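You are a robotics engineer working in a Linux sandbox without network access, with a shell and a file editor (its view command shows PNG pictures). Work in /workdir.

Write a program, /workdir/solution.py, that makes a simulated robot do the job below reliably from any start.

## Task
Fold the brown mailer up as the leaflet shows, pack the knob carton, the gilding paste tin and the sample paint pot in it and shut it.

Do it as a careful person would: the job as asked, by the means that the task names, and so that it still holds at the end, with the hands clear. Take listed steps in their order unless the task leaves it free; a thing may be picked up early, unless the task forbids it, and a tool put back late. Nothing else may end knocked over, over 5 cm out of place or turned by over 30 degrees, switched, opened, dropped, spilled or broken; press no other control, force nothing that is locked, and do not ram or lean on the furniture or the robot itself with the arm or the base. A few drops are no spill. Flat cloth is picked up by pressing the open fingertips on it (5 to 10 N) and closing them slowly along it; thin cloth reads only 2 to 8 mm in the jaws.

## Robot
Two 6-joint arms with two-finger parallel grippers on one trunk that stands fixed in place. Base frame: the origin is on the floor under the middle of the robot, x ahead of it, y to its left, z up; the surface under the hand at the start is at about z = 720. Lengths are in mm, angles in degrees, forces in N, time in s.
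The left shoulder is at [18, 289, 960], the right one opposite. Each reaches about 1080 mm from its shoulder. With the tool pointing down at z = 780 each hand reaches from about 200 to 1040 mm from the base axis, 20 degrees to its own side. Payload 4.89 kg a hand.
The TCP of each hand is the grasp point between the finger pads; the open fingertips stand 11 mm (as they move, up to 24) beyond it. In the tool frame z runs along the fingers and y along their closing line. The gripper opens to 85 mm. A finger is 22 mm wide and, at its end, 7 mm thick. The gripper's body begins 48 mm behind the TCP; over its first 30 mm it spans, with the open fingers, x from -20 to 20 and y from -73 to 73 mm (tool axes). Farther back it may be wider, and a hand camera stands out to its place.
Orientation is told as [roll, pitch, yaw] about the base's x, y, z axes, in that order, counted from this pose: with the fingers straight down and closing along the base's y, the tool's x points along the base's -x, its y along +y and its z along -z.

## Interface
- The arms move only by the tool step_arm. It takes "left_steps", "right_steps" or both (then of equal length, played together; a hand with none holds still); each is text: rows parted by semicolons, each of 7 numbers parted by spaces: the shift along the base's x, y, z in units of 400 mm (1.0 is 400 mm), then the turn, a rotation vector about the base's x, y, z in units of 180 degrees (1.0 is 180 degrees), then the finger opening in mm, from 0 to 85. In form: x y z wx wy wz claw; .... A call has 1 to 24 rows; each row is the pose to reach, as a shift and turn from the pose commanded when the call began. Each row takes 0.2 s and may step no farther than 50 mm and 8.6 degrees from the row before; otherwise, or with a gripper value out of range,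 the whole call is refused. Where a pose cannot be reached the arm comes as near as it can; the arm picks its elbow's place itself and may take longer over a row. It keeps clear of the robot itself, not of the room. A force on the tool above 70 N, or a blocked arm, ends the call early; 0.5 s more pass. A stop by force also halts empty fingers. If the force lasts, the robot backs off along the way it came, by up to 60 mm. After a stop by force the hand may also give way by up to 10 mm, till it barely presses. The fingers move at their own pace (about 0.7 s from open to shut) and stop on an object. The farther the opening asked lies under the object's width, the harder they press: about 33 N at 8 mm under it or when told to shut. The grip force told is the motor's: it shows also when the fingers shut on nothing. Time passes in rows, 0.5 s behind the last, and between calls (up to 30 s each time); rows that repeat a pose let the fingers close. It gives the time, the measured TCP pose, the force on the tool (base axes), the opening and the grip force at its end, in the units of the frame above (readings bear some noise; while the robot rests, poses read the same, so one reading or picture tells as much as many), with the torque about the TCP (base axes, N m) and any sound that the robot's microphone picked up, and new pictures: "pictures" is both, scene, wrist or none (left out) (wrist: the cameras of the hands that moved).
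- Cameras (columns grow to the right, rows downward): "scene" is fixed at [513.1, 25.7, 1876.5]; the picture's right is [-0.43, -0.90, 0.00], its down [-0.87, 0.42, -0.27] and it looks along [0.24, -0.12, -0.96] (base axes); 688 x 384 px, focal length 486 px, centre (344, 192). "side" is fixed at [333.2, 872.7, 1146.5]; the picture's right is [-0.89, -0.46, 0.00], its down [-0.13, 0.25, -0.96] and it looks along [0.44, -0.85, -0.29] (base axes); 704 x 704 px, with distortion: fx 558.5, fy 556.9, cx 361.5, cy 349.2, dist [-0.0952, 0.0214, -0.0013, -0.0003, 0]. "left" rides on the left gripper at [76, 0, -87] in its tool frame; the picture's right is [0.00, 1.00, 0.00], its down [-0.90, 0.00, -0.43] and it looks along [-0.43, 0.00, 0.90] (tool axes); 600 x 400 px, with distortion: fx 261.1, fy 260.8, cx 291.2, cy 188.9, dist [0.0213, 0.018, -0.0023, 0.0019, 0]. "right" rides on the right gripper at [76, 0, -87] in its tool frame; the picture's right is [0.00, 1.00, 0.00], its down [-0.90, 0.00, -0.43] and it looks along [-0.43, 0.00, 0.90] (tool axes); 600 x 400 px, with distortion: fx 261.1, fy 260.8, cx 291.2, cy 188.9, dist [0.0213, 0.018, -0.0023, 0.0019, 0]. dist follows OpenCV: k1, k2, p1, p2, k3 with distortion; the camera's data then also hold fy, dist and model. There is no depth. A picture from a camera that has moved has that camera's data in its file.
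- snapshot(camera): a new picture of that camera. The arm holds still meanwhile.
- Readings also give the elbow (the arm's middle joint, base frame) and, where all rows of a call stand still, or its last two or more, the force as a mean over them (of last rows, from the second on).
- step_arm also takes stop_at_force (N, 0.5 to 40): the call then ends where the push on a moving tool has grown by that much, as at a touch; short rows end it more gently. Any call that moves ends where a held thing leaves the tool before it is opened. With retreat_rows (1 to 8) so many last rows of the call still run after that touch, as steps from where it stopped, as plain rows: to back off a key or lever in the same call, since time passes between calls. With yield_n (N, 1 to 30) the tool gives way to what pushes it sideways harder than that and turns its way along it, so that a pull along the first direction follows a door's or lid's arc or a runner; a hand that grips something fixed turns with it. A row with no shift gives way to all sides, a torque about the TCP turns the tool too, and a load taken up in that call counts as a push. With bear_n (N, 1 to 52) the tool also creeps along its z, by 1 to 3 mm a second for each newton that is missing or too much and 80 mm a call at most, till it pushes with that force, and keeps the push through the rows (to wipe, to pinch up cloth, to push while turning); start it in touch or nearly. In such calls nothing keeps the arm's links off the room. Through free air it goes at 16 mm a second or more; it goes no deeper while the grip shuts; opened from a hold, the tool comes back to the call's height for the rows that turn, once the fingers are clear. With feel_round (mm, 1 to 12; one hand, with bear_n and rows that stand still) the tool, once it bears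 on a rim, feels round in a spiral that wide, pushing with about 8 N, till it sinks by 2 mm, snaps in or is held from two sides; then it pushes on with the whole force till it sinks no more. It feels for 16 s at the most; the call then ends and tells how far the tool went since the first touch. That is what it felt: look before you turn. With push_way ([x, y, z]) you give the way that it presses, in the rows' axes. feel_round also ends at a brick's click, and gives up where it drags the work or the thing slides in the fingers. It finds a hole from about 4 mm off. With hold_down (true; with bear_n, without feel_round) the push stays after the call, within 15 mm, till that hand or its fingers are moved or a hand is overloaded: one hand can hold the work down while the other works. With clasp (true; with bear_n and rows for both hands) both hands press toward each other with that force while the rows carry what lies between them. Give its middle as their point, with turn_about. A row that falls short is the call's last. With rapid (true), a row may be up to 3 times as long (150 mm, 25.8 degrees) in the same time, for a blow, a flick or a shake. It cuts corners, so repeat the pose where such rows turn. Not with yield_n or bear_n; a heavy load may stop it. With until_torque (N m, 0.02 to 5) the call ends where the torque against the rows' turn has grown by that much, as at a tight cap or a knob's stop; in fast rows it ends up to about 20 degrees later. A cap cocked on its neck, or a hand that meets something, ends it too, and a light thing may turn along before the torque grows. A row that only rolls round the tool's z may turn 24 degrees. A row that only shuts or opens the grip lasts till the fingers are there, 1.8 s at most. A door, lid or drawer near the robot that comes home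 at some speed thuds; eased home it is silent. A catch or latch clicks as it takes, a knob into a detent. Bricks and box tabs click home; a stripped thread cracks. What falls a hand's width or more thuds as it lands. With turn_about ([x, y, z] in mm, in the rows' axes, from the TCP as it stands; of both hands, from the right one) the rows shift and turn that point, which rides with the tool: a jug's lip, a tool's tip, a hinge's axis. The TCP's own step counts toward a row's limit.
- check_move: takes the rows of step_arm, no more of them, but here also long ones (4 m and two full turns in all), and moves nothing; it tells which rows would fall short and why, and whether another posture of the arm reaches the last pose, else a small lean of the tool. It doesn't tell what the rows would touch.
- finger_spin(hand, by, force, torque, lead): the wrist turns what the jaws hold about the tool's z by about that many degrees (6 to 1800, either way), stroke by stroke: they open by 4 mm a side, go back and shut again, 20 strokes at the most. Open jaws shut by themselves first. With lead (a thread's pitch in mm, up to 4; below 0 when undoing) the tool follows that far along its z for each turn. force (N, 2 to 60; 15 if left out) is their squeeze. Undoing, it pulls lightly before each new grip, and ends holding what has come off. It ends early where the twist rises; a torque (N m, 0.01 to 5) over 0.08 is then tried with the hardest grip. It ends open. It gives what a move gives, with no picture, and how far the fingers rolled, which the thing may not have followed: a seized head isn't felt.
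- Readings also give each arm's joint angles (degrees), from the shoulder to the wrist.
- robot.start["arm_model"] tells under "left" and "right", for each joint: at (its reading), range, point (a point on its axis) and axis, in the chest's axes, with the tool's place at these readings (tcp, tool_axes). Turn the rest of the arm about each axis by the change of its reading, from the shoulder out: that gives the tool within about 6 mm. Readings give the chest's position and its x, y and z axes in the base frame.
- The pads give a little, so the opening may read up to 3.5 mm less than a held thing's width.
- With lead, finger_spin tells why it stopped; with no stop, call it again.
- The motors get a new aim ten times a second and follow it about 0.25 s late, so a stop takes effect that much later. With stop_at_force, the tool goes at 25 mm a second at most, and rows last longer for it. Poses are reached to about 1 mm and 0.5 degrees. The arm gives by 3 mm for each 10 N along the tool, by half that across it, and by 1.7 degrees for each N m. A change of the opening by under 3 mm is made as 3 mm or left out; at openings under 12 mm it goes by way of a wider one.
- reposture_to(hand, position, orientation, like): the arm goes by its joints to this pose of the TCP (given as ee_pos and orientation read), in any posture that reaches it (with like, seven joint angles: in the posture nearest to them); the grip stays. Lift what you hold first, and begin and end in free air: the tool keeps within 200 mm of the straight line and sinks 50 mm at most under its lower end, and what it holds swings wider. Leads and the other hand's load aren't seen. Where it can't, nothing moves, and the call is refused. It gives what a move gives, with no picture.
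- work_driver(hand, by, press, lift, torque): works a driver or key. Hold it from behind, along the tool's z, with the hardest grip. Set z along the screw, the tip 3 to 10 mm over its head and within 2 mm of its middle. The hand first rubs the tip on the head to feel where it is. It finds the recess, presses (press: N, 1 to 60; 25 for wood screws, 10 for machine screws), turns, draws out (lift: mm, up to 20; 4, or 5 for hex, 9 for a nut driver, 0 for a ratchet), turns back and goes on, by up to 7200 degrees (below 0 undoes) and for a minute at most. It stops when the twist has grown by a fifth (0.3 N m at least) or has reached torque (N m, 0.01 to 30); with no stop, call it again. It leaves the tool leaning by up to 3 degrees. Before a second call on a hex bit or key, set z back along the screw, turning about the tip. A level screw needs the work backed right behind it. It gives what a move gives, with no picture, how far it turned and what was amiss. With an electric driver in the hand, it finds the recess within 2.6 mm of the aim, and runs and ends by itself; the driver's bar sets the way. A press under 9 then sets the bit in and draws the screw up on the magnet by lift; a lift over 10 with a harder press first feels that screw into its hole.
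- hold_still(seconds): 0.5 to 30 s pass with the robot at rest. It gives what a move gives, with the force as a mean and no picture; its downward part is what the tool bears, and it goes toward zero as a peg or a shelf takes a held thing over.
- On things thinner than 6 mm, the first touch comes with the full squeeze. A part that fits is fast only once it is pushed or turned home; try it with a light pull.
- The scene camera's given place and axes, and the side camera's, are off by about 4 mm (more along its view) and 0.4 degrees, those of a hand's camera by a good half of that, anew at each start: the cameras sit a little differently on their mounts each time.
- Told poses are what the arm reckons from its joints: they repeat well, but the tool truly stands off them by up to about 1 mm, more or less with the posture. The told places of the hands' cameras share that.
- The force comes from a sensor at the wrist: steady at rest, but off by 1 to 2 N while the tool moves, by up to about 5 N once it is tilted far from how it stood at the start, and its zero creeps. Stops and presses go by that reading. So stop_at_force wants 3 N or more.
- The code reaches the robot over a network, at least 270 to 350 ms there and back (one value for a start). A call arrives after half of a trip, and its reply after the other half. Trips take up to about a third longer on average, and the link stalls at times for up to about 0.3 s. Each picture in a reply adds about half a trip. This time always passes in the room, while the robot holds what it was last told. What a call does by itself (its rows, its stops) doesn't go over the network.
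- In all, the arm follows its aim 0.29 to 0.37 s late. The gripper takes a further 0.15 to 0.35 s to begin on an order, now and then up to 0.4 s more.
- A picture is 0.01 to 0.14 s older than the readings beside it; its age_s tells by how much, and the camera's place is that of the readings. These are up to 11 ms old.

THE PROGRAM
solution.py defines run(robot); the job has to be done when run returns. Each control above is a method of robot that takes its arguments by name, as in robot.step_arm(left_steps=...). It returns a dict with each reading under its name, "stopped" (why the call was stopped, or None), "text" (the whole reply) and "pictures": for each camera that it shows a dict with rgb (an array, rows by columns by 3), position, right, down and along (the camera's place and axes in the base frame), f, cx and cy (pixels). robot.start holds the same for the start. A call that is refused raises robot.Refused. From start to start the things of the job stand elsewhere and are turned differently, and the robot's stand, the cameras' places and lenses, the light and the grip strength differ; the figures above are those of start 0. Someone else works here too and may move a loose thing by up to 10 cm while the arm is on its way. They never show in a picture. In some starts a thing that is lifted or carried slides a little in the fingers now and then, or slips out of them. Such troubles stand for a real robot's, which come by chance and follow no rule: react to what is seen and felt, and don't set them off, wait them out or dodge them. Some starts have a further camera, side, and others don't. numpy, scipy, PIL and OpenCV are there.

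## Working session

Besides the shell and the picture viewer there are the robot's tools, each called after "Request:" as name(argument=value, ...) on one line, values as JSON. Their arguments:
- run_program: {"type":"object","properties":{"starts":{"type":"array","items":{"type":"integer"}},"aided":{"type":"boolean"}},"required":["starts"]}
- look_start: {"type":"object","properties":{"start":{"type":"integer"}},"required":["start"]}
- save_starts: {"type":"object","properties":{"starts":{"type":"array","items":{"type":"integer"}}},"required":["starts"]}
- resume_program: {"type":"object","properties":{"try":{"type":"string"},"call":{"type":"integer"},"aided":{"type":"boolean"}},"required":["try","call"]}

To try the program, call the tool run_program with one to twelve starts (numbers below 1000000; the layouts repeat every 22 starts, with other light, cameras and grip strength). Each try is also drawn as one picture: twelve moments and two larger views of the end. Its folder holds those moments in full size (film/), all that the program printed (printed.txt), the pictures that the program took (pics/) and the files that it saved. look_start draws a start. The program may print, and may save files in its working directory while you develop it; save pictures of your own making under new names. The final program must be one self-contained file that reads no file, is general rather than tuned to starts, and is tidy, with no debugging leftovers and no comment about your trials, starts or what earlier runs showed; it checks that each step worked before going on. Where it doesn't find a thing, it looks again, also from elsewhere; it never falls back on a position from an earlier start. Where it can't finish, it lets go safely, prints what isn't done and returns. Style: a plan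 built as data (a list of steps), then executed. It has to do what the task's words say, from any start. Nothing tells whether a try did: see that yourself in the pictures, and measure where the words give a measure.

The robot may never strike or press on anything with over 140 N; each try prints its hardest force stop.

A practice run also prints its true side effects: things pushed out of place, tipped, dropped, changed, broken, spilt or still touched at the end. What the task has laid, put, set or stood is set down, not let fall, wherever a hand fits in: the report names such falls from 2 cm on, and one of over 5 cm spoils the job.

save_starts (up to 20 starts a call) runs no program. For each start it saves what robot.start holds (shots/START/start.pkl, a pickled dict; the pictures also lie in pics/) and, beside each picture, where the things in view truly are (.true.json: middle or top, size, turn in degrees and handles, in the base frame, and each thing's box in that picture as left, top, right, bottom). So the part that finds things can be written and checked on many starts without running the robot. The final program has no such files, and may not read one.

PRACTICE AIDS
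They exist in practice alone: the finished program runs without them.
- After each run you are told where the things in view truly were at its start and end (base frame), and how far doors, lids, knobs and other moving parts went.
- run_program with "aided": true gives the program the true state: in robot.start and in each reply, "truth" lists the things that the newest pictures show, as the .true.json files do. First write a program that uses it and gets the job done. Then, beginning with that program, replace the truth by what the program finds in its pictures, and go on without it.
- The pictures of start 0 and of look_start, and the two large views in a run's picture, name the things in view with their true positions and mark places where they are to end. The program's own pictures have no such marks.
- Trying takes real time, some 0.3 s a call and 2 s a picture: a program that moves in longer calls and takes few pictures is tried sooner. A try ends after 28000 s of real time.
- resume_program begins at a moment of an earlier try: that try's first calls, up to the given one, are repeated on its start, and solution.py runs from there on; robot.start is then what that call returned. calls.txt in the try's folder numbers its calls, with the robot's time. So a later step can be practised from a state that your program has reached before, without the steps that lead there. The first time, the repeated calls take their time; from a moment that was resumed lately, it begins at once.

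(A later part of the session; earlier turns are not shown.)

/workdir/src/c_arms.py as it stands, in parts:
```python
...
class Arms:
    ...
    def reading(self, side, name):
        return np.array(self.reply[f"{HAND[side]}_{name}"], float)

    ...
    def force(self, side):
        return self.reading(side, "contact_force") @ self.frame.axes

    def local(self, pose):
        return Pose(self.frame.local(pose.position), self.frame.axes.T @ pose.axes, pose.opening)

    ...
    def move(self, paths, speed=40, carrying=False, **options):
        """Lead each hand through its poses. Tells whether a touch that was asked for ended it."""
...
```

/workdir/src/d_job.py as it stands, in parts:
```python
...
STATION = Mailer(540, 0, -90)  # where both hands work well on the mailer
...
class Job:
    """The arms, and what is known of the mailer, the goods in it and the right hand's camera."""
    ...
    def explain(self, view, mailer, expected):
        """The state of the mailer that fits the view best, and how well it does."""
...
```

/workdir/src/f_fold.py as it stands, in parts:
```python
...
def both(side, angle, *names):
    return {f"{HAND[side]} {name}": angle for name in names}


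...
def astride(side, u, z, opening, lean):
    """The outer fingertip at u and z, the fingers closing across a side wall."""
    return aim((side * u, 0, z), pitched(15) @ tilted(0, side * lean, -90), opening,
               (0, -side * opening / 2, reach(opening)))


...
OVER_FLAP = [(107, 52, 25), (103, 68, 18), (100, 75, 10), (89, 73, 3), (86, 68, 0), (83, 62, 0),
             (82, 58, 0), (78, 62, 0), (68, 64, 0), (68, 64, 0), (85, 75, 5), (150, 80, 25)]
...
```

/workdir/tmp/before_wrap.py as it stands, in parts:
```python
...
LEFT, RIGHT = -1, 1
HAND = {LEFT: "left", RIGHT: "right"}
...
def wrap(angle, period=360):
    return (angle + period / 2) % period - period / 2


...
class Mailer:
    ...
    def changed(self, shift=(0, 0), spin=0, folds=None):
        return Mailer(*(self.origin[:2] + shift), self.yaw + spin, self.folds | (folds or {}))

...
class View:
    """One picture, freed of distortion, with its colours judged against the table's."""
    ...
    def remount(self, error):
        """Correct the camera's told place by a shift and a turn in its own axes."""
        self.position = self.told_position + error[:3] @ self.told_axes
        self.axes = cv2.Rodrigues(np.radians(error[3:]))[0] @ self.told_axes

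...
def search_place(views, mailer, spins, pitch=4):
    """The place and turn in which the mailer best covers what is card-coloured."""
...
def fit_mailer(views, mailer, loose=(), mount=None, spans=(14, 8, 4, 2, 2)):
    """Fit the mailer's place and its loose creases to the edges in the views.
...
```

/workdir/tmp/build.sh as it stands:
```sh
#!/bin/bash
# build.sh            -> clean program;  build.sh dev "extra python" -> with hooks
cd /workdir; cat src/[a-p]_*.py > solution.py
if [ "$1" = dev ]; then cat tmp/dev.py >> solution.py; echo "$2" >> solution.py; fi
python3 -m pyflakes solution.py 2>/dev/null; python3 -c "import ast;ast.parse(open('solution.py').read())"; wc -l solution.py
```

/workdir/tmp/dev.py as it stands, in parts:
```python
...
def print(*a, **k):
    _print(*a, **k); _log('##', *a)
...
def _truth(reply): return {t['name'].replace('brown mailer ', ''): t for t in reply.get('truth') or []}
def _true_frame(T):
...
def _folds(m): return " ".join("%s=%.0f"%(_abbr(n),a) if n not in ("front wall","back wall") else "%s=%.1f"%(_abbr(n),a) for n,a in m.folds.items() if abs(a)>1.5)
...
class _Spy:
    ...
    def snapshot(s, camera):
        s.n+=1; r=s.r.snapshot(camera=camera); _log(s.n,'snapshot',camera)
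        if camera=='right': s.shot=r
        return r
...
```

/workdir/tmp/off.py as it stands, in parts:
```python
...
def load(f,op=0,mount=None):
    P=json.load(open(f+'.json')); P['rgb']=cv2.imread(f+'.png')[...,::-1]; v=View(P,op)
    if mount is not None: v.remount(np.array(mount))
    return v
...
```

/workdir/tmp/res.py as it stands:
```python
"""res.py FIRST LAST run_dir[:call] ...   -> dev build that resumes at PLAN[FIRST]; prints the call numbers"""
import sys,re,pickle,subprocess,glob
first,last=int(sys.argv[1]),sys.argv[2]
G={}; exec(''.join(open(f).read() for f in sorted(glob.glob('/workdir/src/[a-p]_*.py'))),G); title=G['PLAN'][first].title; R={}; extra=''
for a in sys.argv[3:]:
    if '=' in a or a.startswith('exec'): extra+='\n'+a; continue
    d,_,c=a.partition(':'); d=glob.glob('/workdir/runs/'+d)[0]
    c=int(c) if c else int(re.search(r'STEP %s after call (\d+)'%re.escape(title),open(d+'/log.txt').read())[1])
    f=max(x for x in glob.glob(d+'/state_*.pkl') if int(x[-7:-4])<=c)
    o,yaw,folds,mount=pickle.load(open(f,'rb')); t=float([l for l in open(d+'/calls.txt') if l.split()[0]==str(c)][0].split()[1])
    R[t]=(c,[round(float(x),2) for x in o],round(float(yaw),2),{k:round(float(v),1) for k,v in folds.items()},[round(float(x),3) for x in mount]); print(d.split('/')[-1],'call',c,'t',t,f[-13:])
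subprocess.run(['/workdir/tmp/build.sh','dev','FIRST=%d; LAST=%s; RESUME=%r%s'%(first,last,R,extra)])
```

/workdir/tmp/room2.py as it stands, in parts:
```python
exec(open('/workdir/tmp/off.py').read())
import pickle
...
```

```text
truly, at the end (base frame, mm): brown mailer middle [553.0, -32.0, 721.0], turned -83.0 degrees; knob carton middle [540.0, -1.0, 737.0], turned -82.0 degrees; brown mailer inside top [557.0, -32.0, 723.0], turned -83.0 degrees; gilding paste tin middle [580.0, -57.0, 733.0], turned -83.0 degrees; sample paint pot middle [532.0, -67.0, 740.0], turned -117.0 degrees; brown mailer left wall top middle [542.0, 57.0, 780.0], turned to 90.0 degrees (shut 90.0, open 0.0); brown mailer right wall top middle [564.0, -122.0, 779.0], turned to 92.1 degrees (shut 90.0, open 0.0); brown mailer left outer wall middle [541.0, 61.0, 751.0], turned to 89.5 degrees (shut 90.0, open 0.0); brown mailer left front ear middle [510.0, 53.0, 749.0], turned to 89.5 degrees (shut 90.0, open 0.0); brown mailer left inner wall middle [542.0, 53.0, 751.0], turned to 89.3 degrees (shut 90.0, open 0.0); brown mailer right outer wall middle [565.0, -125.0, 751.0], turned to 89.5 degrees (shut 90.0, open 0.0); brown mailer right front ear middle [533.0, -126.0, 749.0], turned to 89.5 degrees (shut 90.0, open 0.0); brown mailer left lid wing middle [544.0, 44.0, 756.0], turned to 103.2 degrees (shut 90.0, open 0.0); brown mailer left back ear middle [573.0, 61.0, 749.0], turned to 89.5 degrees (shut 90.0, open 0.0); brown mailer right inner wall middle [564.0, -118.0, 751.0], turned to 87.1 degrees (shut 90.0, open 0.0); brown mailer right lid wing middle [563.0, -109.0, 756.0], turned to 101.8 degrees (shut 90.0, open 0.0)
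truly, parts that move: brown mailer tuck flap turns from 90 (shut) to 0 (open) degrees: -0 at the start, -0 to 114.7 on the way, 88.1 at the end; brown mailer lid turns from 90 (shut) to 0 (open) degrees: -0 at the start, -2.6 to 91.5 on the way, 91.5 at the end; brown mailer left lid wing turns from 90 (shut) to 0 (open) degrees: 0 at the start, -2.9 to 172 on the way, 103.2 at the end; brown mailer right lid wing turns from 90 (shut) to 0 (open) degrees: 0 at the start, -0.8 to 172 on the way, 101.8 at the end; brown mailer back wall turns from 90 (shut) to 0 (open) degrees: -0 at the start, -0 to 92.4 on the way, 90.9 at the end; brown mailer left back ear turns from 90 (shut) to 0 (open) degrees: 0 at the start, -1.4 to 162.7 on the way, 89.5 at the end; brown mailer right back ear turns from 90 (shut) to 0 (open) degrees: 0 at the start, 0 to 162.4 on the way, 89.5 at the end; brown mailer left outer wall turns from 90 (shut) to 0 (open) degrees: -0 at the start, -0.1 to 92.6 on the way, 89.5 at the end
lay the blank square
fold the front wall up
start the back wall's crease
fold the back wall up
fold the right ears in
fold the left ears in
raise the right flap
raise the left flap
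roll the left wall in
  setback: a hand was stopped: stopped in row 22 (left hand): the force on the tool passed its limit at 70 N (the readings are from after the stop); the commanded pose is now the measured one
  check failed: not folded far enough: left outer wall, front wall, back wall
roll the left wall in
roll the right wall in
pack the knob carton
pack the gilding paste tin
pack the sample paint pot
fold the lid's wings and tuck
shut the lid
The mailer is folded, packed and shut.

start 165: the program ran to its end; ended at 796 s after 304 calls; force stops 0; side effects: none; picture: runs/094_start165/film.png
truly, at the start (base frame, mm): brown mailer middle [791.0, -100.0, 721.0], turned 37.0 degrees; knob carton middle [647.0, -441.0, 743.0], turned -100.0 degrees; brown mailer inside top [788.0, -97.0, 723.0], turned 37.0 degrees; gilding paste tin middle [731.0, -455.0, 739.0], turned -100.0 degrees; sample paint pot middle [815.0, -469.0, 745.0], turned -100.0 degrees; brown mailer tuck flap middle [642.0, 101.0, 721.0], turned to -0.0 degrees (shut 90.0, open 0.0); brown mailer left lid wing middle [606.0, -24.0, 721.0], turned to 0.0 degrees (shut 90.0, open 0.0); brown mailer lid middle [690.0, 36.0, 721.0], turned to -0.0 degrees (shut 90.0, open 0.0); order board middle [731.0, -455.0, 724.0], turned -100.0 degrees; brown mailer left back ear middle [648.0, -101.0, 721.0], turned to 0.0 degrees (shut 90.0, open 0.0); brown mailer back wall middle [740.0, -31.0, 721.0], turned to -0.0 degrees (shut 90.0, open 0.0); brown mailer right lid wing middle [772.0, 99.0, 721.0], turned to 0.0 degrees (shut 90.0, open 0.0); brown mailer left inner wall middle [641.0, -211.0, 721.0], turned to 0.0 degrees (shut 90.0, open 0.0); brown mailer right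 back ear middle [833.0, 36.0, 721.0], turned to 0.0 degrees (shut 90.0, open 0.0); brown mailer left front ear middle [749.0, -236.0, 721.0], turned to -0.0 degrees (shut 90.0, open 0.0); brown mailer left wall top middle [666.0, -192.0, 721.0], turned to 0.0 degrees (shut 90.0, open 0.0)
truly, at the end (base frame, mm): brown mailer middle [545.0, 3.0, 721.0], turned -89.0 degrees; knob carton middle [536.0, 34.0, 737.0], turned -88.0 degrees; brown mailer inside top [549.0, 3.0, 723.0], turned -89.0 degrees; gilding paste tin middle [570.0, -25.0, 733.0], turned -88.0 degrees; sample paint pot middle [523.0, -29.0, 740.0], turned -99.0 degrees; brown mailer left wall top middle [543.0, 93.0, 780.0], turned to 90.2 degrees (shut 90.0, open 0.0); brown mailer right wall top middle [548.0, -87.0, 779.0], turned to 91.6 degrees (shut 90.0, open 0.0); brown mailer left outer wall middle [543.0, 96.0, 751.0], turned to 89.5 degrees (shut 90.0, open 0.0); brown mailer left front ear middle [511.0, 92.0, 749.0], turned to 89.5 degrees (shut 90.0, open 0.0); brown mailer right outer wall middle [548.0, -91.0, 751.0], turned to 89.5 degrees (shut 90.0, open 0.0); brown mailer right front ear middle [516.0, -88.0, 749.0], turned to 89.5 degrees (shut 90.0, open 0.0); brown mailer left inner wall middle [543.0, 89.0, 751.0], turned to 89.1 degrees (shut 90.0, open 0.0); brown mailer right inner wall middle [548.0, -83.0, 751.0], turned to 87.7 degrees (shut 90.0, open 0.0); brown mailer left lid wing middle [544.0, 80.0, 756.0], turned to 103.3 degrees (shut 90.0, open 0.0); brown mailer left back ear middle [574.0, 94.0, 749.0], turned to 89.5 degrees (shut 90.0, open 0.0); brown mailer right lid wing middle [548.0, -75.0, 756.0], turned to 101.7 degrees (shut 90.0, open 0.0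)
truly, parts that move: brown mailer tuck flap turns from 90 (shut) to 0 (open) degrees: -0 at the start, -0 to 113.7 on the way, 88.1 at the end; brown mailer left lid wing turns from 90 (shut) to 0 (open) degrees: 0 at the start, -3.9 to 172 on the way, 103.3 at the end; brown mailer lid turns from 90 (shut) to 0 (open) degrees: -0 at the start, -2.7 to 91.5 on the way, 91.5 at the end; brown mailer left back ear turns from 90 (shut) to 0 (open) degrees: 0 at the start, -1.4 to 162.8 on the way, 89.5 at the end; brown mailer back wall turns from 90 (shut) to 0 (open) degrees: -0 at the start, -0 to 92.4 on the way, 90.9 at the end; brown mailer right lid wing turns from 90 (shut) to 0 (open) degrees: 0 at the start, -0.7 to 172 on the way, 101.7 at the end; brown mailer left inner wall turns from 90 (shut) to 0 (open) degrees: 0 at the start, 0 to 109.1 on the way, 89.1 at the end; brown mailer right back ear turns from 90 (shut) to 0 (open) degrees: 0 at the start, -0.3 to 163.3 on the way, 89.5 at the end
lay the blank square
fold the front wall up
start the back wall's crease
fold the back wall up
fold the right ears in
fold the left ears in
raise the right flap
raise the left flap
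roll the left wall in
roll the right wall in
pack the knob carton
pack the gilding paste tin
pack the sample paint pot
fold the lid's wings and tuck
shut the lid
The mailer is folded, packed and shut.

start 166: the program ran to its end; ended at 782 s after 293 calls; force stops 0; side effects: none; picture: runs/094_start166/film.png
truly, at the start (base frame, mm): brown mailer middle [672.0, -137.0, 722.0], turned -103.0 degrees; knob carton middle [791.0, -446.0, 743.0], turned 95.0 degrees; brown mailer inside top [675.0, -138.0, 723.0], turned -103.0 degrees; gilding paste tin middle [706.0, -453.0, 739.0], turned 95.0 degrees; sample paint pot middle [621.0, -461.0, 745.0], turned 95.0 degrees; brown mailer left front ear middle [616.0, -5.0, 722.0], turned to -0.0 degrees (shut 90.0, open 0.0); brown mailer left outer wall middle [700.0, -17.0, 722.0], turned to -0.0 degrees (shut 90.0, open 0.0); brown mailer left wall top middle [707.0, 14.0, 722.0], turned to -0.0 degrees (shut 90.0, open 0.0); brown mailer front wall middle [589.0, -117.0, 722.0], turned to 0.0 degrees (shut 90.0, open 0.0); brown mailer left inner wall middle [715.0, 45.0, 722.0], turned to -0.0 degrees (shut 90.0, open 0.0); order board middle [706.0, -453.0, 724.0], turned 95.0 degrees; brown mailer right inner wall middle [629.0, -318.0, 722.0], turned to -0.0 degrees (shut 90.0, open 0.0); brown mailer left back ear middle [780.0, -44.0, 722.0], turned to -0.0 degrees (shut 90.0, open 0.0); brown mailer right wall top middle [636.0, -287.0, 722.0], turned to -0.0 degrees (shut 90.0, open 0.0); brown mailer back wall middle [755.0, -156.0, 722.0], turned to 0.3 degrees (shut 90.0, open 0.0); brown mailer right front ear middle [563.0, -229.0, 722.0], turned to -0.0 degrees (shut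 90.0, open 0.0)
truly, at the end (base frame, mm): brown mailer middle [549.0, -16.0, 721.0], turned -89.0 degrees; knob carton middle [542.0, 15.0, 737.0], turned 91.0 degrees; brown mailer inside top [553.0, -16.0, 723.0], turned -89.0 degrees; gilding paste tin middle [576.0, -43.0, 733.0], turned 91.0 degrees; sample paint pot middle [528.0, -49.0, 740.0], turned 94.0 degrees; brown mailer left wall top middle [548.0, 74.0, 780.0], turned to 88.9 degrees (shut 90.0, open 0.0); brown mailer right wall top middle [551.0, -106.0, 779.0], turned to 91.6 degrees (shut 90.0, open 0.0); brown mailer left outer wall middle [548.0, 77.0, 751.0], turned to 89.5 degrees (shut 90.0, open 0.0); brown mailer left front ear middle [516.0, 74.0, 749.0], turned to 89.5 degrees (shut 90.0, open 0.0); brown mailer right outer wall middle [551.0, -110.0, 751.0], turned to 89.5 degrees (shut 90.0, open 0.0); brown mailer right front ear middle [519.0, -107.0, 749.0], turned to 89.5 degrees (shut 90.0, open 0.0); brown mailer left inner wall middle [548.0, 70.0, 751.0], turned to 90.4 degrees (shut 90.0, open 0.0); brown mailer right inner wall middle [551.0, -103.0, 751.0], turned to 87.7 degrees (shut 90.0, open 0.0); brown mailer left lid wing middle [549.0, 61.0, 756.0], turned to 103.3 degrees (shut 90.0, open 0.0); brown mailer left back ear middle [579.0, 74.0, 749.0], turned to 89.5 degrees (shut 90.0, open 0.0); brown mailer right lid wing middle [551.0, -94.0, 756.0], turned to 101.8 degrees (shut 90.0, open 0.0)
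truly, parts that move: brown mailer left front ear turns from 90 (shut) to 0 (open) degrees: -0 at the start, -0 to 164.3 on the way, 89.5 at the end; brown mailer left outer wall turns from 90 (shut) to 0 (open) degrees: -0 at the start, -0.1 to 93.3 on the way, 89.5 at the end; brown mailer left wall top turns from 90 (shut) to 0 (open) degrees: -0 at the start, -1.6 to 90.7 on the way, 88.9 at the end; brown mailer front wall turns from 90 (shut) to 0 (open) degrees: 0 at the start, 0 to 132.9 on the way, 89.3 at the end; brown mailer left inner wall turns from 90 (shut) to 0 (open) degrees: -0 at the start, -0 to 110.1 on the way, 90.4 at the end; brown mailer right inner wall turns from 90 (shut) to 0 (open) degrees: -0 at the start, -0 to 102.8 on the way, 87.7 at the end; brown mailer left back ear turns from 90 (shut) to 0 (open) degrees: -0 at the start, -1.4 to 163.8 on the way, 89.5 at the end; brown mailer right wall top turns from 90 (shut) to 0 (open) degrees: -0 at the start, -1.3 to 93.9 on the way, 91.6 at the end
lay the blank square
fold the front wall up
start the back wall's crease
fold the back wall up
fold the right ears in
fold the left ears in
raise the right flap
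raise the left flap
roll the left wall in
roll the right wall in
pack the knob carton
pack the gilding paste tin
pack the sample paint pot
fold the lid's wings and tuck
shut the lid
The mailer is folded, packed and shut.
```

```bash
cd /workdir; cmp solution.py tmp/solution_092.py && cmp solution.py runs/094_start164/solution.py && echo "solution.py is the tested clean build"; grep -H -i "setback" runs/09[24]_start*/printed.txt | cut -c1-150; grep snapshot runs/094_start164/calls.txt | tr '\n' ';'; echo; ls runs/094_start164/pics | grep png | tr '\n' ' '
```

```text
solution.py is the tested clean build
runs/092_start151/printed.txt:  setback: the load slipped out of the fingers
runs/092_start153/printed.txt:  setback: a hand was stopped: stopped in row 22 (left hand): the force on the tool passed its limit at 70 N (the readin
runs/094_start157/printed.txt:  setback: the fingers met something on their way round the knob carton
runs/094_start157/printed.txt:  setback: the load slipped out of the fingers
runs/094_start158/printed.txt:  setback: the fingers met something on their way round the knob carton
runs/094_start160/printed.txt:  setback: the gilding paste tin is not between the fingers
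runs/094_start164/printed.txt:  setback: a hand was stopped: stopped in row 22 (left hand): the force on the tool passed its limit at 70 N (the readin
3 6.6 s snapshot;10 21.6 s snapshot;19 44.9 s snapshot;20 45.4 s snapshot;30 73.1 s snapshot;31 73.7 s snapshot;40 91.8 s snapshot;42 93.6 s snapshot;44 99.5 s snapshot;46 103.3 s snapshot;63 147.1 s snapshot;77 187.2 s snapshot;88 216.7 s snapshot;102 251.4 s snapshot;116 286.3 s snapshot;133 336.9 s snapshot;150 387.5 s snapshot;165 432.5 s snapshot;191 510.7 s snapshot;215 577.8 s snapshot;218 584.1 s snapshot;220 589.0 s snapshot;232 620.4 s snapshot;235 626.5 s snapshot;237 630.4 s snapshot;249 662.3 s snapshot;252 668.4 s snapshot;254 671.1 s snapshot;266 702.4 s snapshot;291 785.3 s snapshot;295 792.2 s snapshot;310 837.7 s snapshot;
000_left.png 000_right.png 000_scene.png 000_side.png 004_right.png 013_right.png 026_right.png 027_scene.png 041_right.png 042_scene.png 054_right.png 056_right.png 059_right.png 061_right.png 084_right.png 101_right.png 115_right.png 131_right.png 148_right.png 168_right.png 187_right.png 204_right.png 233_right.png 259_right.png 263_right.png 265_right.png 278_right.png 281_right.png 283_right.png 296_right.png 299_right.png 301_right.png 314_right.png 341_right.png 345_right.png 361_right.png 
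```

View /workdir/runs/094_start164/film.png

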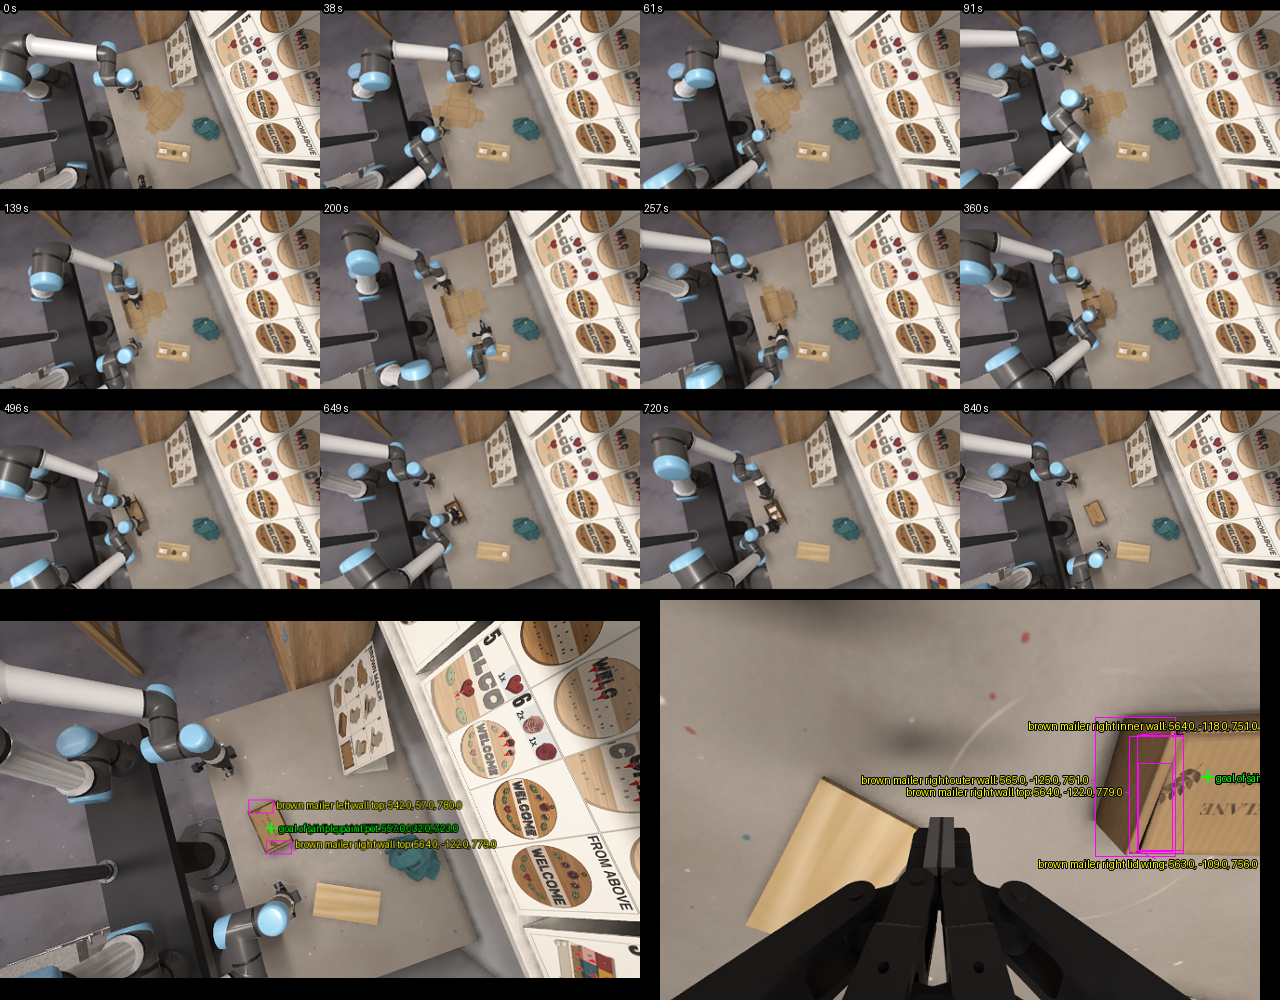

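```bash
cd /workdir; cat tmp/off.py; sed -n 149,166p runs/094_start164/calls.txt | tr '\n' ';'; echo; cat > tmp/state164.py <<'E'
exec(open('/workdir/tmp/off.py').read())
import json,pickle,sys
from PIL import Image
def V(d,n):
    p=json.load(open(f'/workdir/runs/{d}/pics/{n}_right.json')); p['rgb']=np.array(Image.open(f'/workdir/runs/{d}/pics/{n}_right.png').convert('RGB'))
    for a,b in (('f','fx'),): p.setdefault(a,p.get(b))
    return View(p,0)
for d,cal,last,c in (('094_start164',('056','059','061'),'187',151),('092_start153',('057','060','062'),'188',153)):
    views=[V(d,n) for n in cal]
    m=search_place(views[:1],STATION,range(-8,9,2)); m,_,_=fit_mailer(views[:1],m,mount=np.zeros(6))
    m,mount,share=fit_mailer(views,m,mount=np.zeros(6)); print(d,m.origin.round(1),round(m.yaw,1),mount.round(2),round(share,2))
    v=V(d,last); v.remount(mount)
    folds={'front wall':65,'back wall':58}
    for s in HAND: folds|=both(s,90,'front ear','back ear')|both(s,44,'outer wall')|both(s,10,'wall top','inner wall')
    m=m.changed(folds=folds)
    for _ in range(2): share,m=Job.explain(None,v,m,both(LEFT,45,'outer wall')|both(LEFT,10,'wall top','inner wall'))
    print('  ',m.origin.round(1),round(m.yaw,1),round(share,2),{k:round(float(a)) for k,a in m.folds.items() if abs(a)>1})
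    pickle.dump((m.origin,m.yaw,m.folds,mount),open(f'/workdir/runs/{d}/state_{c:03d}.pkl','wb'))
E
python3 tmp/state164.py
```

```text
import sys,glob,json,pickle,numpy as np,cv2,time
G={}; exec(''.join(open(f).read() for f in sorted(glob.glob('/workdir/src/[a-p]_*.py'))),G); globals().update(G)
np.set_printoptions(suppress=True,precision=2)
def load(f,op=0,mount=None):
    P=json.load(open(f+'.json')); P['rgb']=cv2.imread(f+'.png')[...,::-1]; v=View(P,op)
    if mount is not None: v.remount(np.array(mount))
    return v
def state(d,n):
    o,yaw,folds,mount=pickle.load(open('/workdir/runs/%s/state_%03d.pkl'%(d,n),'rb')); return Mailer(o[0],o[1],yaw,folds),mount
def fake_look(view,mailer,expected):
    job=Job.__new__(Job); job.mailer=mailer
    class A:
        def travel(s,*a): pass
    job.arms=A(); job.park=lambda:None; job.view_from=lambda p:view; sh=[]
    ex=job.explain
    def e(*a):
        r=ex(*a); sh.append(round(r[0],2)); return r
    job.explain=e
    try: job.look(expected,[0])
    except Setback as s: sh.append('fail')
    return job.mailer,sh
def fs(m): return ' '.join('%s=%.0f'%(''.join(w[0] for w in n.split()),a) for n,a in m.folds.items() if abs(a)>1.5)
def draw(v,m):
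    im=cv2.resize(np.ascontiguousarray(v.rgb[...,::-1]).astype(np.uint8),None,fx=2,fy=2)
    i,f,a,n=v.edges(m,2)
    for p in v.outline(m)[0]: cv2.circle(im,tuple(int(x*2+0.5) for x in p),1,(0,0,255),-1)
    for p in f: cv2.circle(im,tuple(int(x*2+0.5) for x in p),1,(0,255,0),-1)
    return im
149 387.2 s step_arm;150 387.5 s snapshot;151 390.5 s step_arm;152 394.1 s step_arm;153 399.9 s step_arm;154 403.8 s step_arm;155 407.8 s step_arm;156 411.3 s step_arm;157 416.4 s step_arm;158 417.8 s step_arm;159 419.4 s step_arm;160 421.0 s step_arm;161 423.0 s step_arm;162 425.0 s step_arm;163 429.7 s step_arm;164 432.2 s step_arm;165 432.5 s snapshot;166 435.4 s step_arm;
094_start164 [550.9   1.4 720. ] -89.9 [ 4.18 -0.34  2.49  0.08 -0.14  0.01] 0.94
   [551.9   4.4 720. ] -88.9 0.88 {'front wall': 66, 'back wall': 59, 'left front ear': 92, 'left back ear': 86, 'left outer wall': 43, 'left wall top': 9, 'left inner wall': 9, 'right front ear': 91, 'right back ear': 87, 'right outer wall': 42, 'right wall top': 12, 'right inner wall': 11}
092_start153 [540.   0. 720.] -89.9 [-0.29  0.6   2.15  0.13 -0.02 -0.01] 0.94
   [543.7   3.8 720. ] -88.1 0.9 {'front wall': 66, 'back wall': 59, 'left front ear': 93, 'left back ear': 87, 'left outer wall': 43, 'left wall top': 10, 'left inner wall': 9, 'right front ear': 92, 'right back ear': 87, 'right outer wall': 42, 'right wall top': 12, 'right inner wall': 12}
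```

```bash
cd /workdir; python3 tmp/res.py 8 9 094_start164:151 092_start153:153 "TRIES=1"
```

```text
1512 solution.py
094_start164 call 151 t 390.5 state_151.pkl
092_start153 call 153 t 401.5 state_153.pkl
```

Request:
resume_program(try="094_start164", call=151, aided=true)

```text
start 164: the program ran to its end; ended at 467 s after 26 calls; force stops 0; side effects: none; picture: runs/095_start164/film.png
truly, at the start (base frame, mm): brown mailer middle [795.0, -91.0, 721.0], turned 33.0 degrees; knob carton middle [672.0, -382.0, 743.0], turned -117.0 degrees; brown mailer inside top [793.0, -88.0, 723.0], turned 33.0 degrees; gilding paste tin middle [748.0, -421.0, 739.0], turned -117.0 degrees; sample paint pot middle [824.0, -459.0, 745.0], turned -117.0 degrees; brown mailer tuck flap middle [659.0, 118.0, 721.0], turned to -0.0 degrees (shut 90.0, open 0.0); brown mailer lid middle [702.0, 51.0, 721.0], turned to -0.0 degrees (shut 90.0, open 0.0); brown mailer left lid wing middle [615.0, -5.0, 721.0], turned to 0.0 degrees (shut 90.0, open 0.0); brown mailer right lid wing middle [789.0, 108.0, 721.0], turned to 0.0 degrees (shut 90.0, open 0.0); brown mailer back wall middle [748.0, -20.0, 721.0], turned to -0.0 degrees (shut 90.0, open 0.0); brown mailer left back ear middle [653.0, -83.0, 721.0], turned to 0.0 degrees (shut 90.0, open 0.0); brown mailer right back ear middle [845.0, 42.0, 721.0], turned to 0.0 degrees (shut 90.0, open 0.0); order board middle [748.0, -421.0, 724.0], turned -117.0 degrees; brown mailer left outer wall middle [692.0, -158.0, 721.0], turned to -0.0 degrees (shut 90.0, open 0.0); brown mailer left wall top middle [665.0, -176.0, 721.0], turned to 0.0 degrees (shut 90.0, open 0.0); brown mailer right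 outer wall middle [897.0, -25.0, 721.0], turned to -0.0 degrees (shut 90.0, open 0.0)
truly, at the end (base frame, mm): brown mailer middle [551.0, 4.0, 721.0], turned -89.0 degrees; knob carton middle [672.0, -382.0, 743.0], turned -117.0 degrees; brown mailer inside top [555.0, 4.0, 723.0], turned -89.0 degrees; gilding paste tin middle [748.0, -421.0, 739.0], turned -117.0 degrees; sample paint pot middle [824.0, -459.0, 745.0], turned -117.0 degrees; brown mailer right inner wall middle [553.0, -149.0, 792.0], turned to 19.9 degrees (shut 90.0, open 0.0); brown mailer right wall top middle [553.0, -134.0, 764.0], turned to 0.2 degrees (shut 90.0, open 0.0); brown mailer right lid wing middle [614.0, -98.0, 835.0], turned to -0.5 degrees (shut 90.0, open 0.0); brown mailer left lid wing middle [612.0, 108.0, 835.0], turned to -1.4 degrees (shut 90.0, open 0.0); brown mailer left wall top middle [550.0, 94.0, 779.0], turned to 92.4 degrees (shut 90.0, open 0.0); brown mailer right outer wall middle [553.0, -110.0, 742.0], turned to 43.7 degrees (shut 90.0, open 0.0); brown mailer right front ear middle [520.0, -88.0, 750.0], turned to 85.4 degrees (shut 90.0, open 0.0); brown mailer left front ear middle [518.0, 94.0, 750.0], turned to 89.5 degrees (shut 90.0, open 0.0); brown mailer left outer wall middle [550.0, 98.0, 751.0], turned to 89.5 degrees (shut 90.0, open 0.0); brown mailer left inner wall middle [550.0, 91.0, 751.0], turned to 86.9 degrees (shut 90.0, open 0.0); brown mailer right back ear middle [585.0, -88.0, 750.0], turned to 84.1 degrees (shut 90.0, open 0.0)
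truly, parts that move: brown mailer tuck flap turns from 90 (shut) to 0 (open) degrees: -0 at the start, -0 to -0 on the way, 0 at the end; brown mailer lid turns from 90 (shut) to 0 (open) degrees: -0 at the start, -2.6 to 1.1 on the way, -0.8 at the end; brown mailer left lid wing turns from 90 (shut) to 0 (open) degrees: 0 at the start, -2.9 to 0.3 on the way, -1.4 at the end; brown mailer right lid wing turns from 90 (shut) to 0 (open) degrees: 0 at the start, -0.5 to 6.6 on the way, -0.5 at the end; brown mailer back wall turns from 90 (shut) to 0 (open) degrees: -0 at the start, -0 to 92.4 on the way, 87.9 at the end; brown mailer left back ear turns from 90 (shut) to 0 (open) degrees: 0 at the start, -1.4 to 162.7 on the way, 89.5 at the end; brown mailer right back ear turns from 90 (shut) to 0 (open) degrees: 0 at the start, 0 to 162.4 on the way, 84.1 at the end; brown mailer left outer wall turns from 90 (shut) to 0 (open) degrees: -0 at the start, -0.1 to 92.6 on the way, 89.5 at the end
roll the left wall in
The mailer is folded, packed and shut.
sim 467 real 841 calls 177
```

```bash
cd /workdir; grep -v TOP runs/095_start164/log.txt | head -12 | cut -c1-200; cat > tmp/x4.py <<'E'
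def carry_out(job,step):
    arms=job.arms; S=arms.robot.start; F=arms.frame
    m=_true_frame(_truth(S))
    for h in ('left','right'): _print('START',h,F.local(np.array(S[h+'_ee_pos'])).round(1),(np.array(S[h+'_contact_force'])@F.axes).round(),S[h+'_gripper_width'],S[h+'_grasp_force'])
    if m is not None: _print('TRUE',F.local(m.origin).round(1),round(wrap(m.yaw-F.yaw),1),_folds(m))
    for cam in ('left','right'):
        m=_true_frame(_truth(arms.robot.snapshot(camera=cam)))
        if m is not None: _print('TRUE',cam,F.local(m.origin).round(1),round(wrap(m.yaw-F.yaw),1),_folds(m))
    for u,z,lean in OVER_FLAP[:9]:
        arms.move({LEFT:[astride(LEFT,u,z,0,lean)]},8)
        _print(u,z,'L',arms.force(LEFT).round(),'R',arms.force(RIGHT).round(),F.local(arms.reading(LEFT,'ee_pos')).round(1),F.local(arms.reading(RIGHT,'ee_pos')).round(1))
E
python3 tmp/res.py 8 9 094_start164:156 092_start153:158 "exec('''$(cat tmp/x4.py)''')"
```

```text
STEP roll the left wall in after call 151
## roll the left wall in
152 t394/687 r [94.7  0.6 81.3] F[-1.  0.  0.] w84.8/0  | [-0.2 -0.6] 0.2 fw=65.0 bw=57.8 liw=16 rfe=85 rbe=84 row=45 riw=20 RF:63 RB:58
153 t400/697 r [87.9  1.  67.7] F[-1. -0.  7.] w24.0/0  | [-0.2 -0.6] 0.2 fw=91.4 bw=91.4 liw=16 rfe=92 rbe=94 row=45 riw=20 RB:90 RF:90
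154 t404/704 r [87.1  2.  60.9] F[ 2.  0. 25.] w26.0/4  | [-0.2 -0.6] 0.2 fw=92.4 bw=92.4 l=-3 liw=16 rfe=92 rbe=93 row=45 riw=20 RB:92 RF:91
155 t408/714 l [-220.    -0.5   34.3] F[0. 1. 1.] w0.0/23  | [-0.2 -0.7] 0.2 fw=92.4 bw=92.4 low=44 liw=16 rfe=92 rbe=94 row=45 riw=20 RB:92 RF:91
156 t411/723 l [-117.8   -3.9   66.4] F[-3.  3.  0.] w0.0/18  | [-0.3 -0.9] 0.1 lfe=90 lbe=90 low=88 liw=16 rfe=92 rbe=94 row=45 riw=20 RB:92 RF:91 LF:92 LB:91
157 t417/739 l [-73.5  -5.2  89.3] F[-3. -0.  8.] w0.0/18  | [ 1.4 -0.6] -0.2 lfe=91 lbe=92 low=90 lwt=64 liw=29 lw=-2 rfe=94 rbe=96 row=44 riw=20 RB:91 RF:91 LF:92 LB:91
158 t421/750 l [-159.9   -6.2  100.7] F[0. 1. 1.] w0.0/23  | [ 1.4 -0.6] -0.2 lfe=91 low=90 lwt=43 liw=21 lw=-3 rfe=94 rbe=96 row=44 riw=20 RB:91 RF:91 LF:92
159 t423/755 l [-184.1   -8.4   60.3] F[1. 2. 2.] w48.4/0  | [ 1.4 -0.5] -0.1 fw=92.4 bw=91.7 lfe=91 low=90 lwt=41 rfe=94 rbe=96 row=44 riw=20 RB:91 RF:91 LF:92
160 t428/766 l [-79.3  -7.2  74.2] F[-2. -1.  6.] w48.8/2  | [ 1.4 -0.6] -0.2 lfe=90 lbe=90 low=90 lwt=58 liw=41 rfe=94 rbe=96 row=44 riw=20 RB:91 RF:91 LF:91 LB:91
161 t430/772 r [87.5  0.7 67.4] F[-1.  1.  5.] w22.8/0  | [ 1.4 -0.6] -0.2 lfe=90 lbe=90 low=90 lwt=63 liw=40 rfe=93 rbe=95 row=44 riw=20 RB:84 LF:85 RF:85 LB:84
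1522 solution.py
094_start164 call 156 t 411.3 state_151.pkl
092_start153 call 158 t 422.2 state_153.pkl
```

Request:
resume_program(try="094_start164", call=156, aided=true)

```text
start 164: the program ran to its end; ended at 427 s after 11 calls; force stops 0; side effects: order box right back ear is still touched; order box left inner is still touched; order box right front ear is still touched; picture: runs/096_start164/film.png
truly, at the start (base frame, mm): brown mailer middle [795.0, -91.0, 721.0], turned 33.0 degrees; knob carton middle [672.0, -382.0, 743.0], turned -117.0 degrees; brown mailer inside top [793.0, -88.0, 723.0], turned 33.0 degrees; gilding paste tin middle [748.0, -421.0, 739.0], turned -117.0 degrees; sample paint pot middle [824.0, -459.0, 745.0], turned -117.0 degrees; brown mailer tuck flap middle [659.0, 118.0, 721.0], turned to -0.0 degrees (shut 90.0, open 0.0); brown mailer lid middle [702.0, 51.0, 721.0], turned to -0.0 degrees (shut 90.0, open 0.0); brown mailer left lid wing middle [615.0, -5.0, 721.0], turned to 0.0 degrees (shut 90.0, open 0.0); brown mailer right lid wing middle [789.0, 108.0, 721.0], turned to 0.0 degrees (shut 90.0, open 0.0); brown mailer back wall middle [748.0, -20.0, 721.0], turned to -0.0 degrees (shut 90.0, open 0.0); brown mailer left back ear middle [653.0, -83.0, 721.0], turned to 0.0 degrees (shut 90.0, open 0.0); brown mailer right back ear middle [845.0, 42.0, 721.0], turned to 0.0 degrees (shut 90.0, open 0.0); order board middle [748.0, -421.0, 724.0], turned -117.0 degrees; brown mailer left outer wall middle [692.0, -158.0, 721.0], turned to -0.0 degrees (shut 90.0, open 0.0); brown mailer left wall top middle [665.0, -176.0, 721.0], turned to 0.0 degrees (shut 90.0, open 0.0); brown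 mailer right outer wall middle [897.0, -25.0, 721.0], turned to -0.0 degrees (shut 90.0, open 0.0)
truly, at the end (base frame, mm): brown mailer middle [551.0, 4.0, 721.0], turned -89.0 degrees; knob carton middle [672.0, -382.0, 743.0], turned -117.0 degrees; brown mailer inside top [555.0, 4.0, 723.0], turned -89.0 degrees; gilding paste tin middle [748.0, -421.0, 739.0], turned -117.0 degrees; sample paint pot middle [824.0, -459.0, 745.0], turned -117.0 degrees; brown mailer left inner wall middle [550.0, 62.0, 780.0], turned to 28.9 degrees (shut 90.0, open 0.0); brown mailer left wall top middle [550.0, 94.0, 781.0], turned to 65.5 degrees (shut 90.0, open 0.0); brown mailer right back ear middle [584.0, -83.0, 748.0], turned to 94.3 degrees (shut 90.0, open 0.0); brown mailer right front ear middle [522.0, -85.0, 748.0], turned to 93.3 degrees (shut 90.0, open 0.0); brown mailer right outer wall middle [553.0, -110.0, 742.0], turned to 44.6 degrees (shut 90.0, open 0.0); brown mailer right wall top middle [554.0, -133.0, 765.0], turned to 0.2 degrees (shut 90.0, open 0.0); brown mailer left outer wall middle [550.0, 97.0, 751.0], turned to 90.4 degrees (shut 90.0, open 0.0); brown mailer right inner wall middle [554.0, -147.0, 793.0], turned to 19.9 degrees (shut 90.0, open 0.0); brown mailer left front ear middle [519.0, 94.0, 748.0], turned to 89.9 degrees (shut 90.0, open 0.0); brown mailer left back ear middle [581.0, 95.0, 748.0], turned to 89.9 degrees (shut 90.0, open 0.0); brown mailer left lid wing middle [607.0, 108.0, 835.0], turned to -2.5 degrees (shut 90.0, open 0.0)
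truly, parts that move: brown mailer tuck flap turns from 90 (shut) to 0 (open) degrees: -0 at the start, -0 to -0 on the way, 0 at the end; brown mailer lid turns from 90 (shut) to 0 (open) degrees: -0 at the start, -2.6 to 0.8 on the way, -2.6 at the end; brown mailer left lid wing turns from 90 (shut) to 0 (open) degrees: 0 at the start, -5.3 to 0 on the way, -2.5 at the end; brown mailer right lid wing turns from 90 (shut) to 0 (open) degrees: 0 at the start, -0.4 to 1.4 on the way, -0.4 at the end; brown mailer back wall turns from 90 (shut) to 0 (open) degrees: -0 at the start, -0 to 92.3 on the way, 92.3 at the end; brown mailer left back ear turns from 90 (shut) to 0 (open) degrees: 0 at the start, 0 to 90.6 on the way, 89.9 at the end; brown mailer right back ear turns from 90 (shut) to 0 (open) degrees: 0 at the start, 0 to 94.3 on the way, 94.3 at the end; brown mailer left outer wall turns from 90 (shut) to 0 (open) degrees: -0 at the start, -0 to 90.5 on the way, 90.4 at the end
START left [-118.4   -3.4   66.6] [-3.  2.  1.] 0.0 17.8
START right [87.2  2.  60.8] [ 0.  0. 25.] 27.2 4.2
TRUE [-0.3 -0.9  0. ] 0.1 lfe=89 lbe=90 low=88 liw=16 rfe=93 rbe=94 row=45 riw=20
TRUE left [ 0.1 -0.9  0. ] 0.1 lfe=90 lbe=90 low=88 liw=16 rfe=93 rbe=94 row=45 riw=20
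TRUE right [ 0.1 -0.9  0. ] 0.1 lfe=90 lbe=90 low=88 liw=16 rfe=93 rbe=94 row=45 riw=20
107 52 L [0. 1. 1.] R [-0.  1. 25.] [-115.9   -5.8   72.1] [87.1  2.  60.7]
103 68 L [-3.  1. -1.] R [ 3. -0. 25.] [-109.9   -6.2   89. ] [88.2  1.9 60.8]
100 75 L [-0.  1.  1.] R [-2. -0. 24.] [-103.5   -5.8   97.2] [86.6  1.9 60.4]
89 73 L [-11.   0.   3.] R [-1.  0. 24.] [-92.2  -6.5  96. ] [86.7  2.  60.4]
86 68 L [-9. -1. 10.] R [-1.  0. 25.] [-87.3  -6.4  93.8] [86.7  2.  60.4]
83 62 L [-8. -2. 15.] R [-0.  1. 24.] [-84.1  -6.4  89.4] [86.8  2.  60.5]
82 58 L [-13.  -5.  25.] R [-0.  1. 24.] [-83.9  -6.4  88.9] [86.8  2.  60.5]
78 62 L [-5. -0. 12.] R [-1.  1. 25.] [-78.5  -5.7  89.1] [86.8  2.  60.5]
68 64 L [-3.  1.  5.] R [-1.  1. 25.] [-67.5  -5.7  88.6] [86.8  2.  60.5]
The mailer is folded, packed and shut.
sim 427 real 78 calls 167
```

```bash
cd /workdir; python3 - <<'E'
s=open('tmp/x4.py').read()
s=s[:s.index("    for u,z,lean")]+"    arms.robot.snapshot(camera='scene'); _print(S['text'][:700])\n"
open('tmp/x5.py','w').write(s)
E
python3 tmp/res.py 8 9 094_start164:157 092_start153:159 "exec('''$(cat tmp/x5.py)''')"
```

```text
1520 solution.py
094_start164 call 157 t 416.4 state_151.pkl
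092_start153 call 159 t 427.4 state_153.pkl
```

Request:
resume_program(try="094_start164", call=157, aided=true)

```text
start 164: the program ran to its end; ended at 418 s after 3 calls; force stops 1, the hardest at 70 N; side effects: order box right back ear is still touched; order box right front ear is still touched; order box left inner is still touched; picture: runs/097_start164/film.png
truly, at the start (base frame, mm): brown mailer middle [795.0, -91.0, 721.0], turned 33.0 degrees; knob carton middle [672.0, -382.0, 743.0], turned -117.0 degrees; brown mailer inside top [793.0, -88.0, 723.0], turned 33.0 degrees; gilding paste tin middle [748.0, -421.0, 739.0], turned -117.0 degrees; sample paint pot middle [824.0, -459.0, 745.0], turned -117.0 degrees; brown mailer tuck flap middle [659.0, 118.0, 721.0], turned to -0.0 degrees (shut 90.0, open 0.0); brown mailer lid middle [702.0, 51.0, 721.0], turned to -0.0 degrees (shut 90.0, open 0.0); brown mailer left lid wing middle [615.0, -5.0, 721.0], turned to 0.0 degrees (shut 90.0, open 0.0); brown mailer right lid wing middle [789.0, 108.0, 721.0], turned to 0.0 degrees (shut 90.0, open 0.0); brown mailer back wall middle [748.0, -20.0, 721.0], turned to -0.0 degrees (shut 90.0, open 0.0); brown mailer left back ear middle [653.0, -83.0, 721.0], turned to 0.0 degrees (shut 90.0, open 0.0); brown mailer right back ear middle [845.0, 42.0, 721.0], turned to 0.0 degrees (shut 90.0, open 0.0); order board middle [748.0, -421.0, 724.0], turned -117.0 degrees; brown mailer left outer wall middle [692.0, -158.0, 721.0], turned to -0.0 degrees (shut 90.0, open 0.0); brown mailer left wall top middle [665.0, -176.0, 721.0], turned to 0.0 degrees (shut 90.0, open 0.0); brown mailer right outer wall middle [897.0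, -25.0, 721.0], turned to -0.0 degrees (shut 90.0, open 0.0)
truly, at the end (base frame, mm): brown mailer middle [554.0, -1.0, 721.0], turned -90.0 degrees; knob carton middle [672.0, -382.0, 743.0], turned -117.0 degrees; brown mailer inside top [558.0, -1.0, 723.0], turned -90.0 degrees; gilding paste tin middle [748.0, -421.0, 739.0], turned -117.0 degrees; sample paint pot middle [824.0, -459.0, 745.0], turned -117.0 degrees; brown mailer left inner wall middle [554.0, 75.0, 810.0], turned to 21.7 degrees (shut 90.0, open 0.0); brown mailer left wall top middle [554.0, 92.0, 783.0], turned to 13.0 degrees (shut 90.0, open 0.0); brown mailer right back ear middle [585.0, -87.0, 750.0], turned to 98.9 degrees (shut 90.0, open 0.0); brown mailer right front ear middle [522.0, -88.0, 749.0], turned to 97.7 degrees (shut 90.0, open 0.0); brown mailer right outer wall middle [553.0, -115.0, 742.0], turned to 44.1 degrees (shut 90.0, open 0.0); brown mailer right wall top middle [553.0, -139.0, 764.0], turned to 0.2 degrees (shut 90.0, open 0.0); brown mailer left outer wall middle [554.0, 92.0, 751.0], turned to 89.6 degrees (shut 90.0, open 0.0); brown mailer left front ear middle [523.0, 89.0, 749.0], turned to 89.5 degrees (shut 90.0, open 0.0); brown mailer right inner wall middle [553.0, -153.0, 792.0], turned to 19.9 degrees (shut 90.0, open 0.0); brown mailer left lid wing middle [614.0, 102.0, 835.0], turned to -1.3 degrees (shut 90.0, open 0.0); brown mailer left back ear middle [586.0, 89.0, 750.0], turned to 89.5 degrees (shut 90.0, open 0.0)
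truly, parts that move: brown mailer tuck flap turns from 90 (shut) to 0 (open) degrees: -0 at the start, -0 to -0 on the way, -0 at the end; brown mailer lid turns from 90 (shut) to 0 (open) degrees: -0 at the start, -0 to -0 on the way, -0 at the end; brown mailer left lid wing turns from 90 (shut) to 0 (open) degrees: 0 at the start, -1.3 to 0 on the way, -1.3 at the end; brown mailer right lid wing turns from 90 (shut) to 0 (open) degrees: 0 at the start, -0.4 to 0 on the way, -0.4 at the end; brown mailer back wall turns from 90 (shut) to 0 (open) degrees: -0 at the start, -0 to -0 on the way, -0 at the end; brown mailer left back ear turns from 90 (shut) to 0 (open) degrees: 0 at the start, 0 to 89.5 on the way, 89.5 at the end; brown mailer right back ear turns from 90 (shut) to 0 (open) degrees: 0 at the start, 0 to 99.4 on the way, 98.9 at the end; brown mailer left outer wall turns from 90 (shut) to 0 (open) degrees: -0 at the start, -0 to 89.8 on the way, 89.6 at the end
START left [-92.9  -4.6  94.8] [-1.  0.  2.] 0.0 22.4
START right [87.6  2.4 62.1] [-1. -1.  3.] 24.4 0.0
TRUE [5.8 1.7 0. ] -1.4 lfe=90 lbe=90 low=90 lwt=13 liw=22 rfe=98 rbe=99 row=44 riw=20
TRUE left [5.8 1.7 0. ] -1.4 lfe=90 lbe=90 low=90 lwt=13 liw=22 rfe=98 rbe=99 row=44 riw=20
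TRUE right [5.8 1.7 0. ] -1.4 lfe=90 lbe=90 low=90 lwt=13 liw=22 rfe=98 rbe=99 row=44 riw=20
time: 416.4
left_ee_pos: [545.5, 97.2, 814.8]
left_orientation: [-1.4, -15.5, 1.1]
left_contact_force: [0.0, 1.2, 1.6]
left_ft_torque: [-0.05, 0.04, -0.05]
left_gripper_width: 0.0
left_grasp_force: 22.4
left_joint angles: [22.4, 26.0, 0.0, 118.6, 159.4, 94.8, 22.7]
left_elbow: [229.9, 342.1, 1342.1]
right_ee_pos: [555.9, -83.1, 782.1]
right_orientation: [-11.3, -0.2, 91.0]
right_contact_force: [-1.3, 0.9, 3.4]
right_ft_torque: [-0.17, 0.0, -0.03]
right_gripper_width: 24.4
right_grasp_force: 0.0
right_joint angles: [22.9, 31.4, 0.0, 113.8, 155.7, 94.0, -68.4]
right_elbow: [261.1, -326.9, 1323.1]
left joints allow a turn about the tool's z of: [190.0, -150.0]
chest position: [-0.1, -0.3, 960.0
The mailer is folded, packed and shut.
sim 0 real 26 calls 160
```

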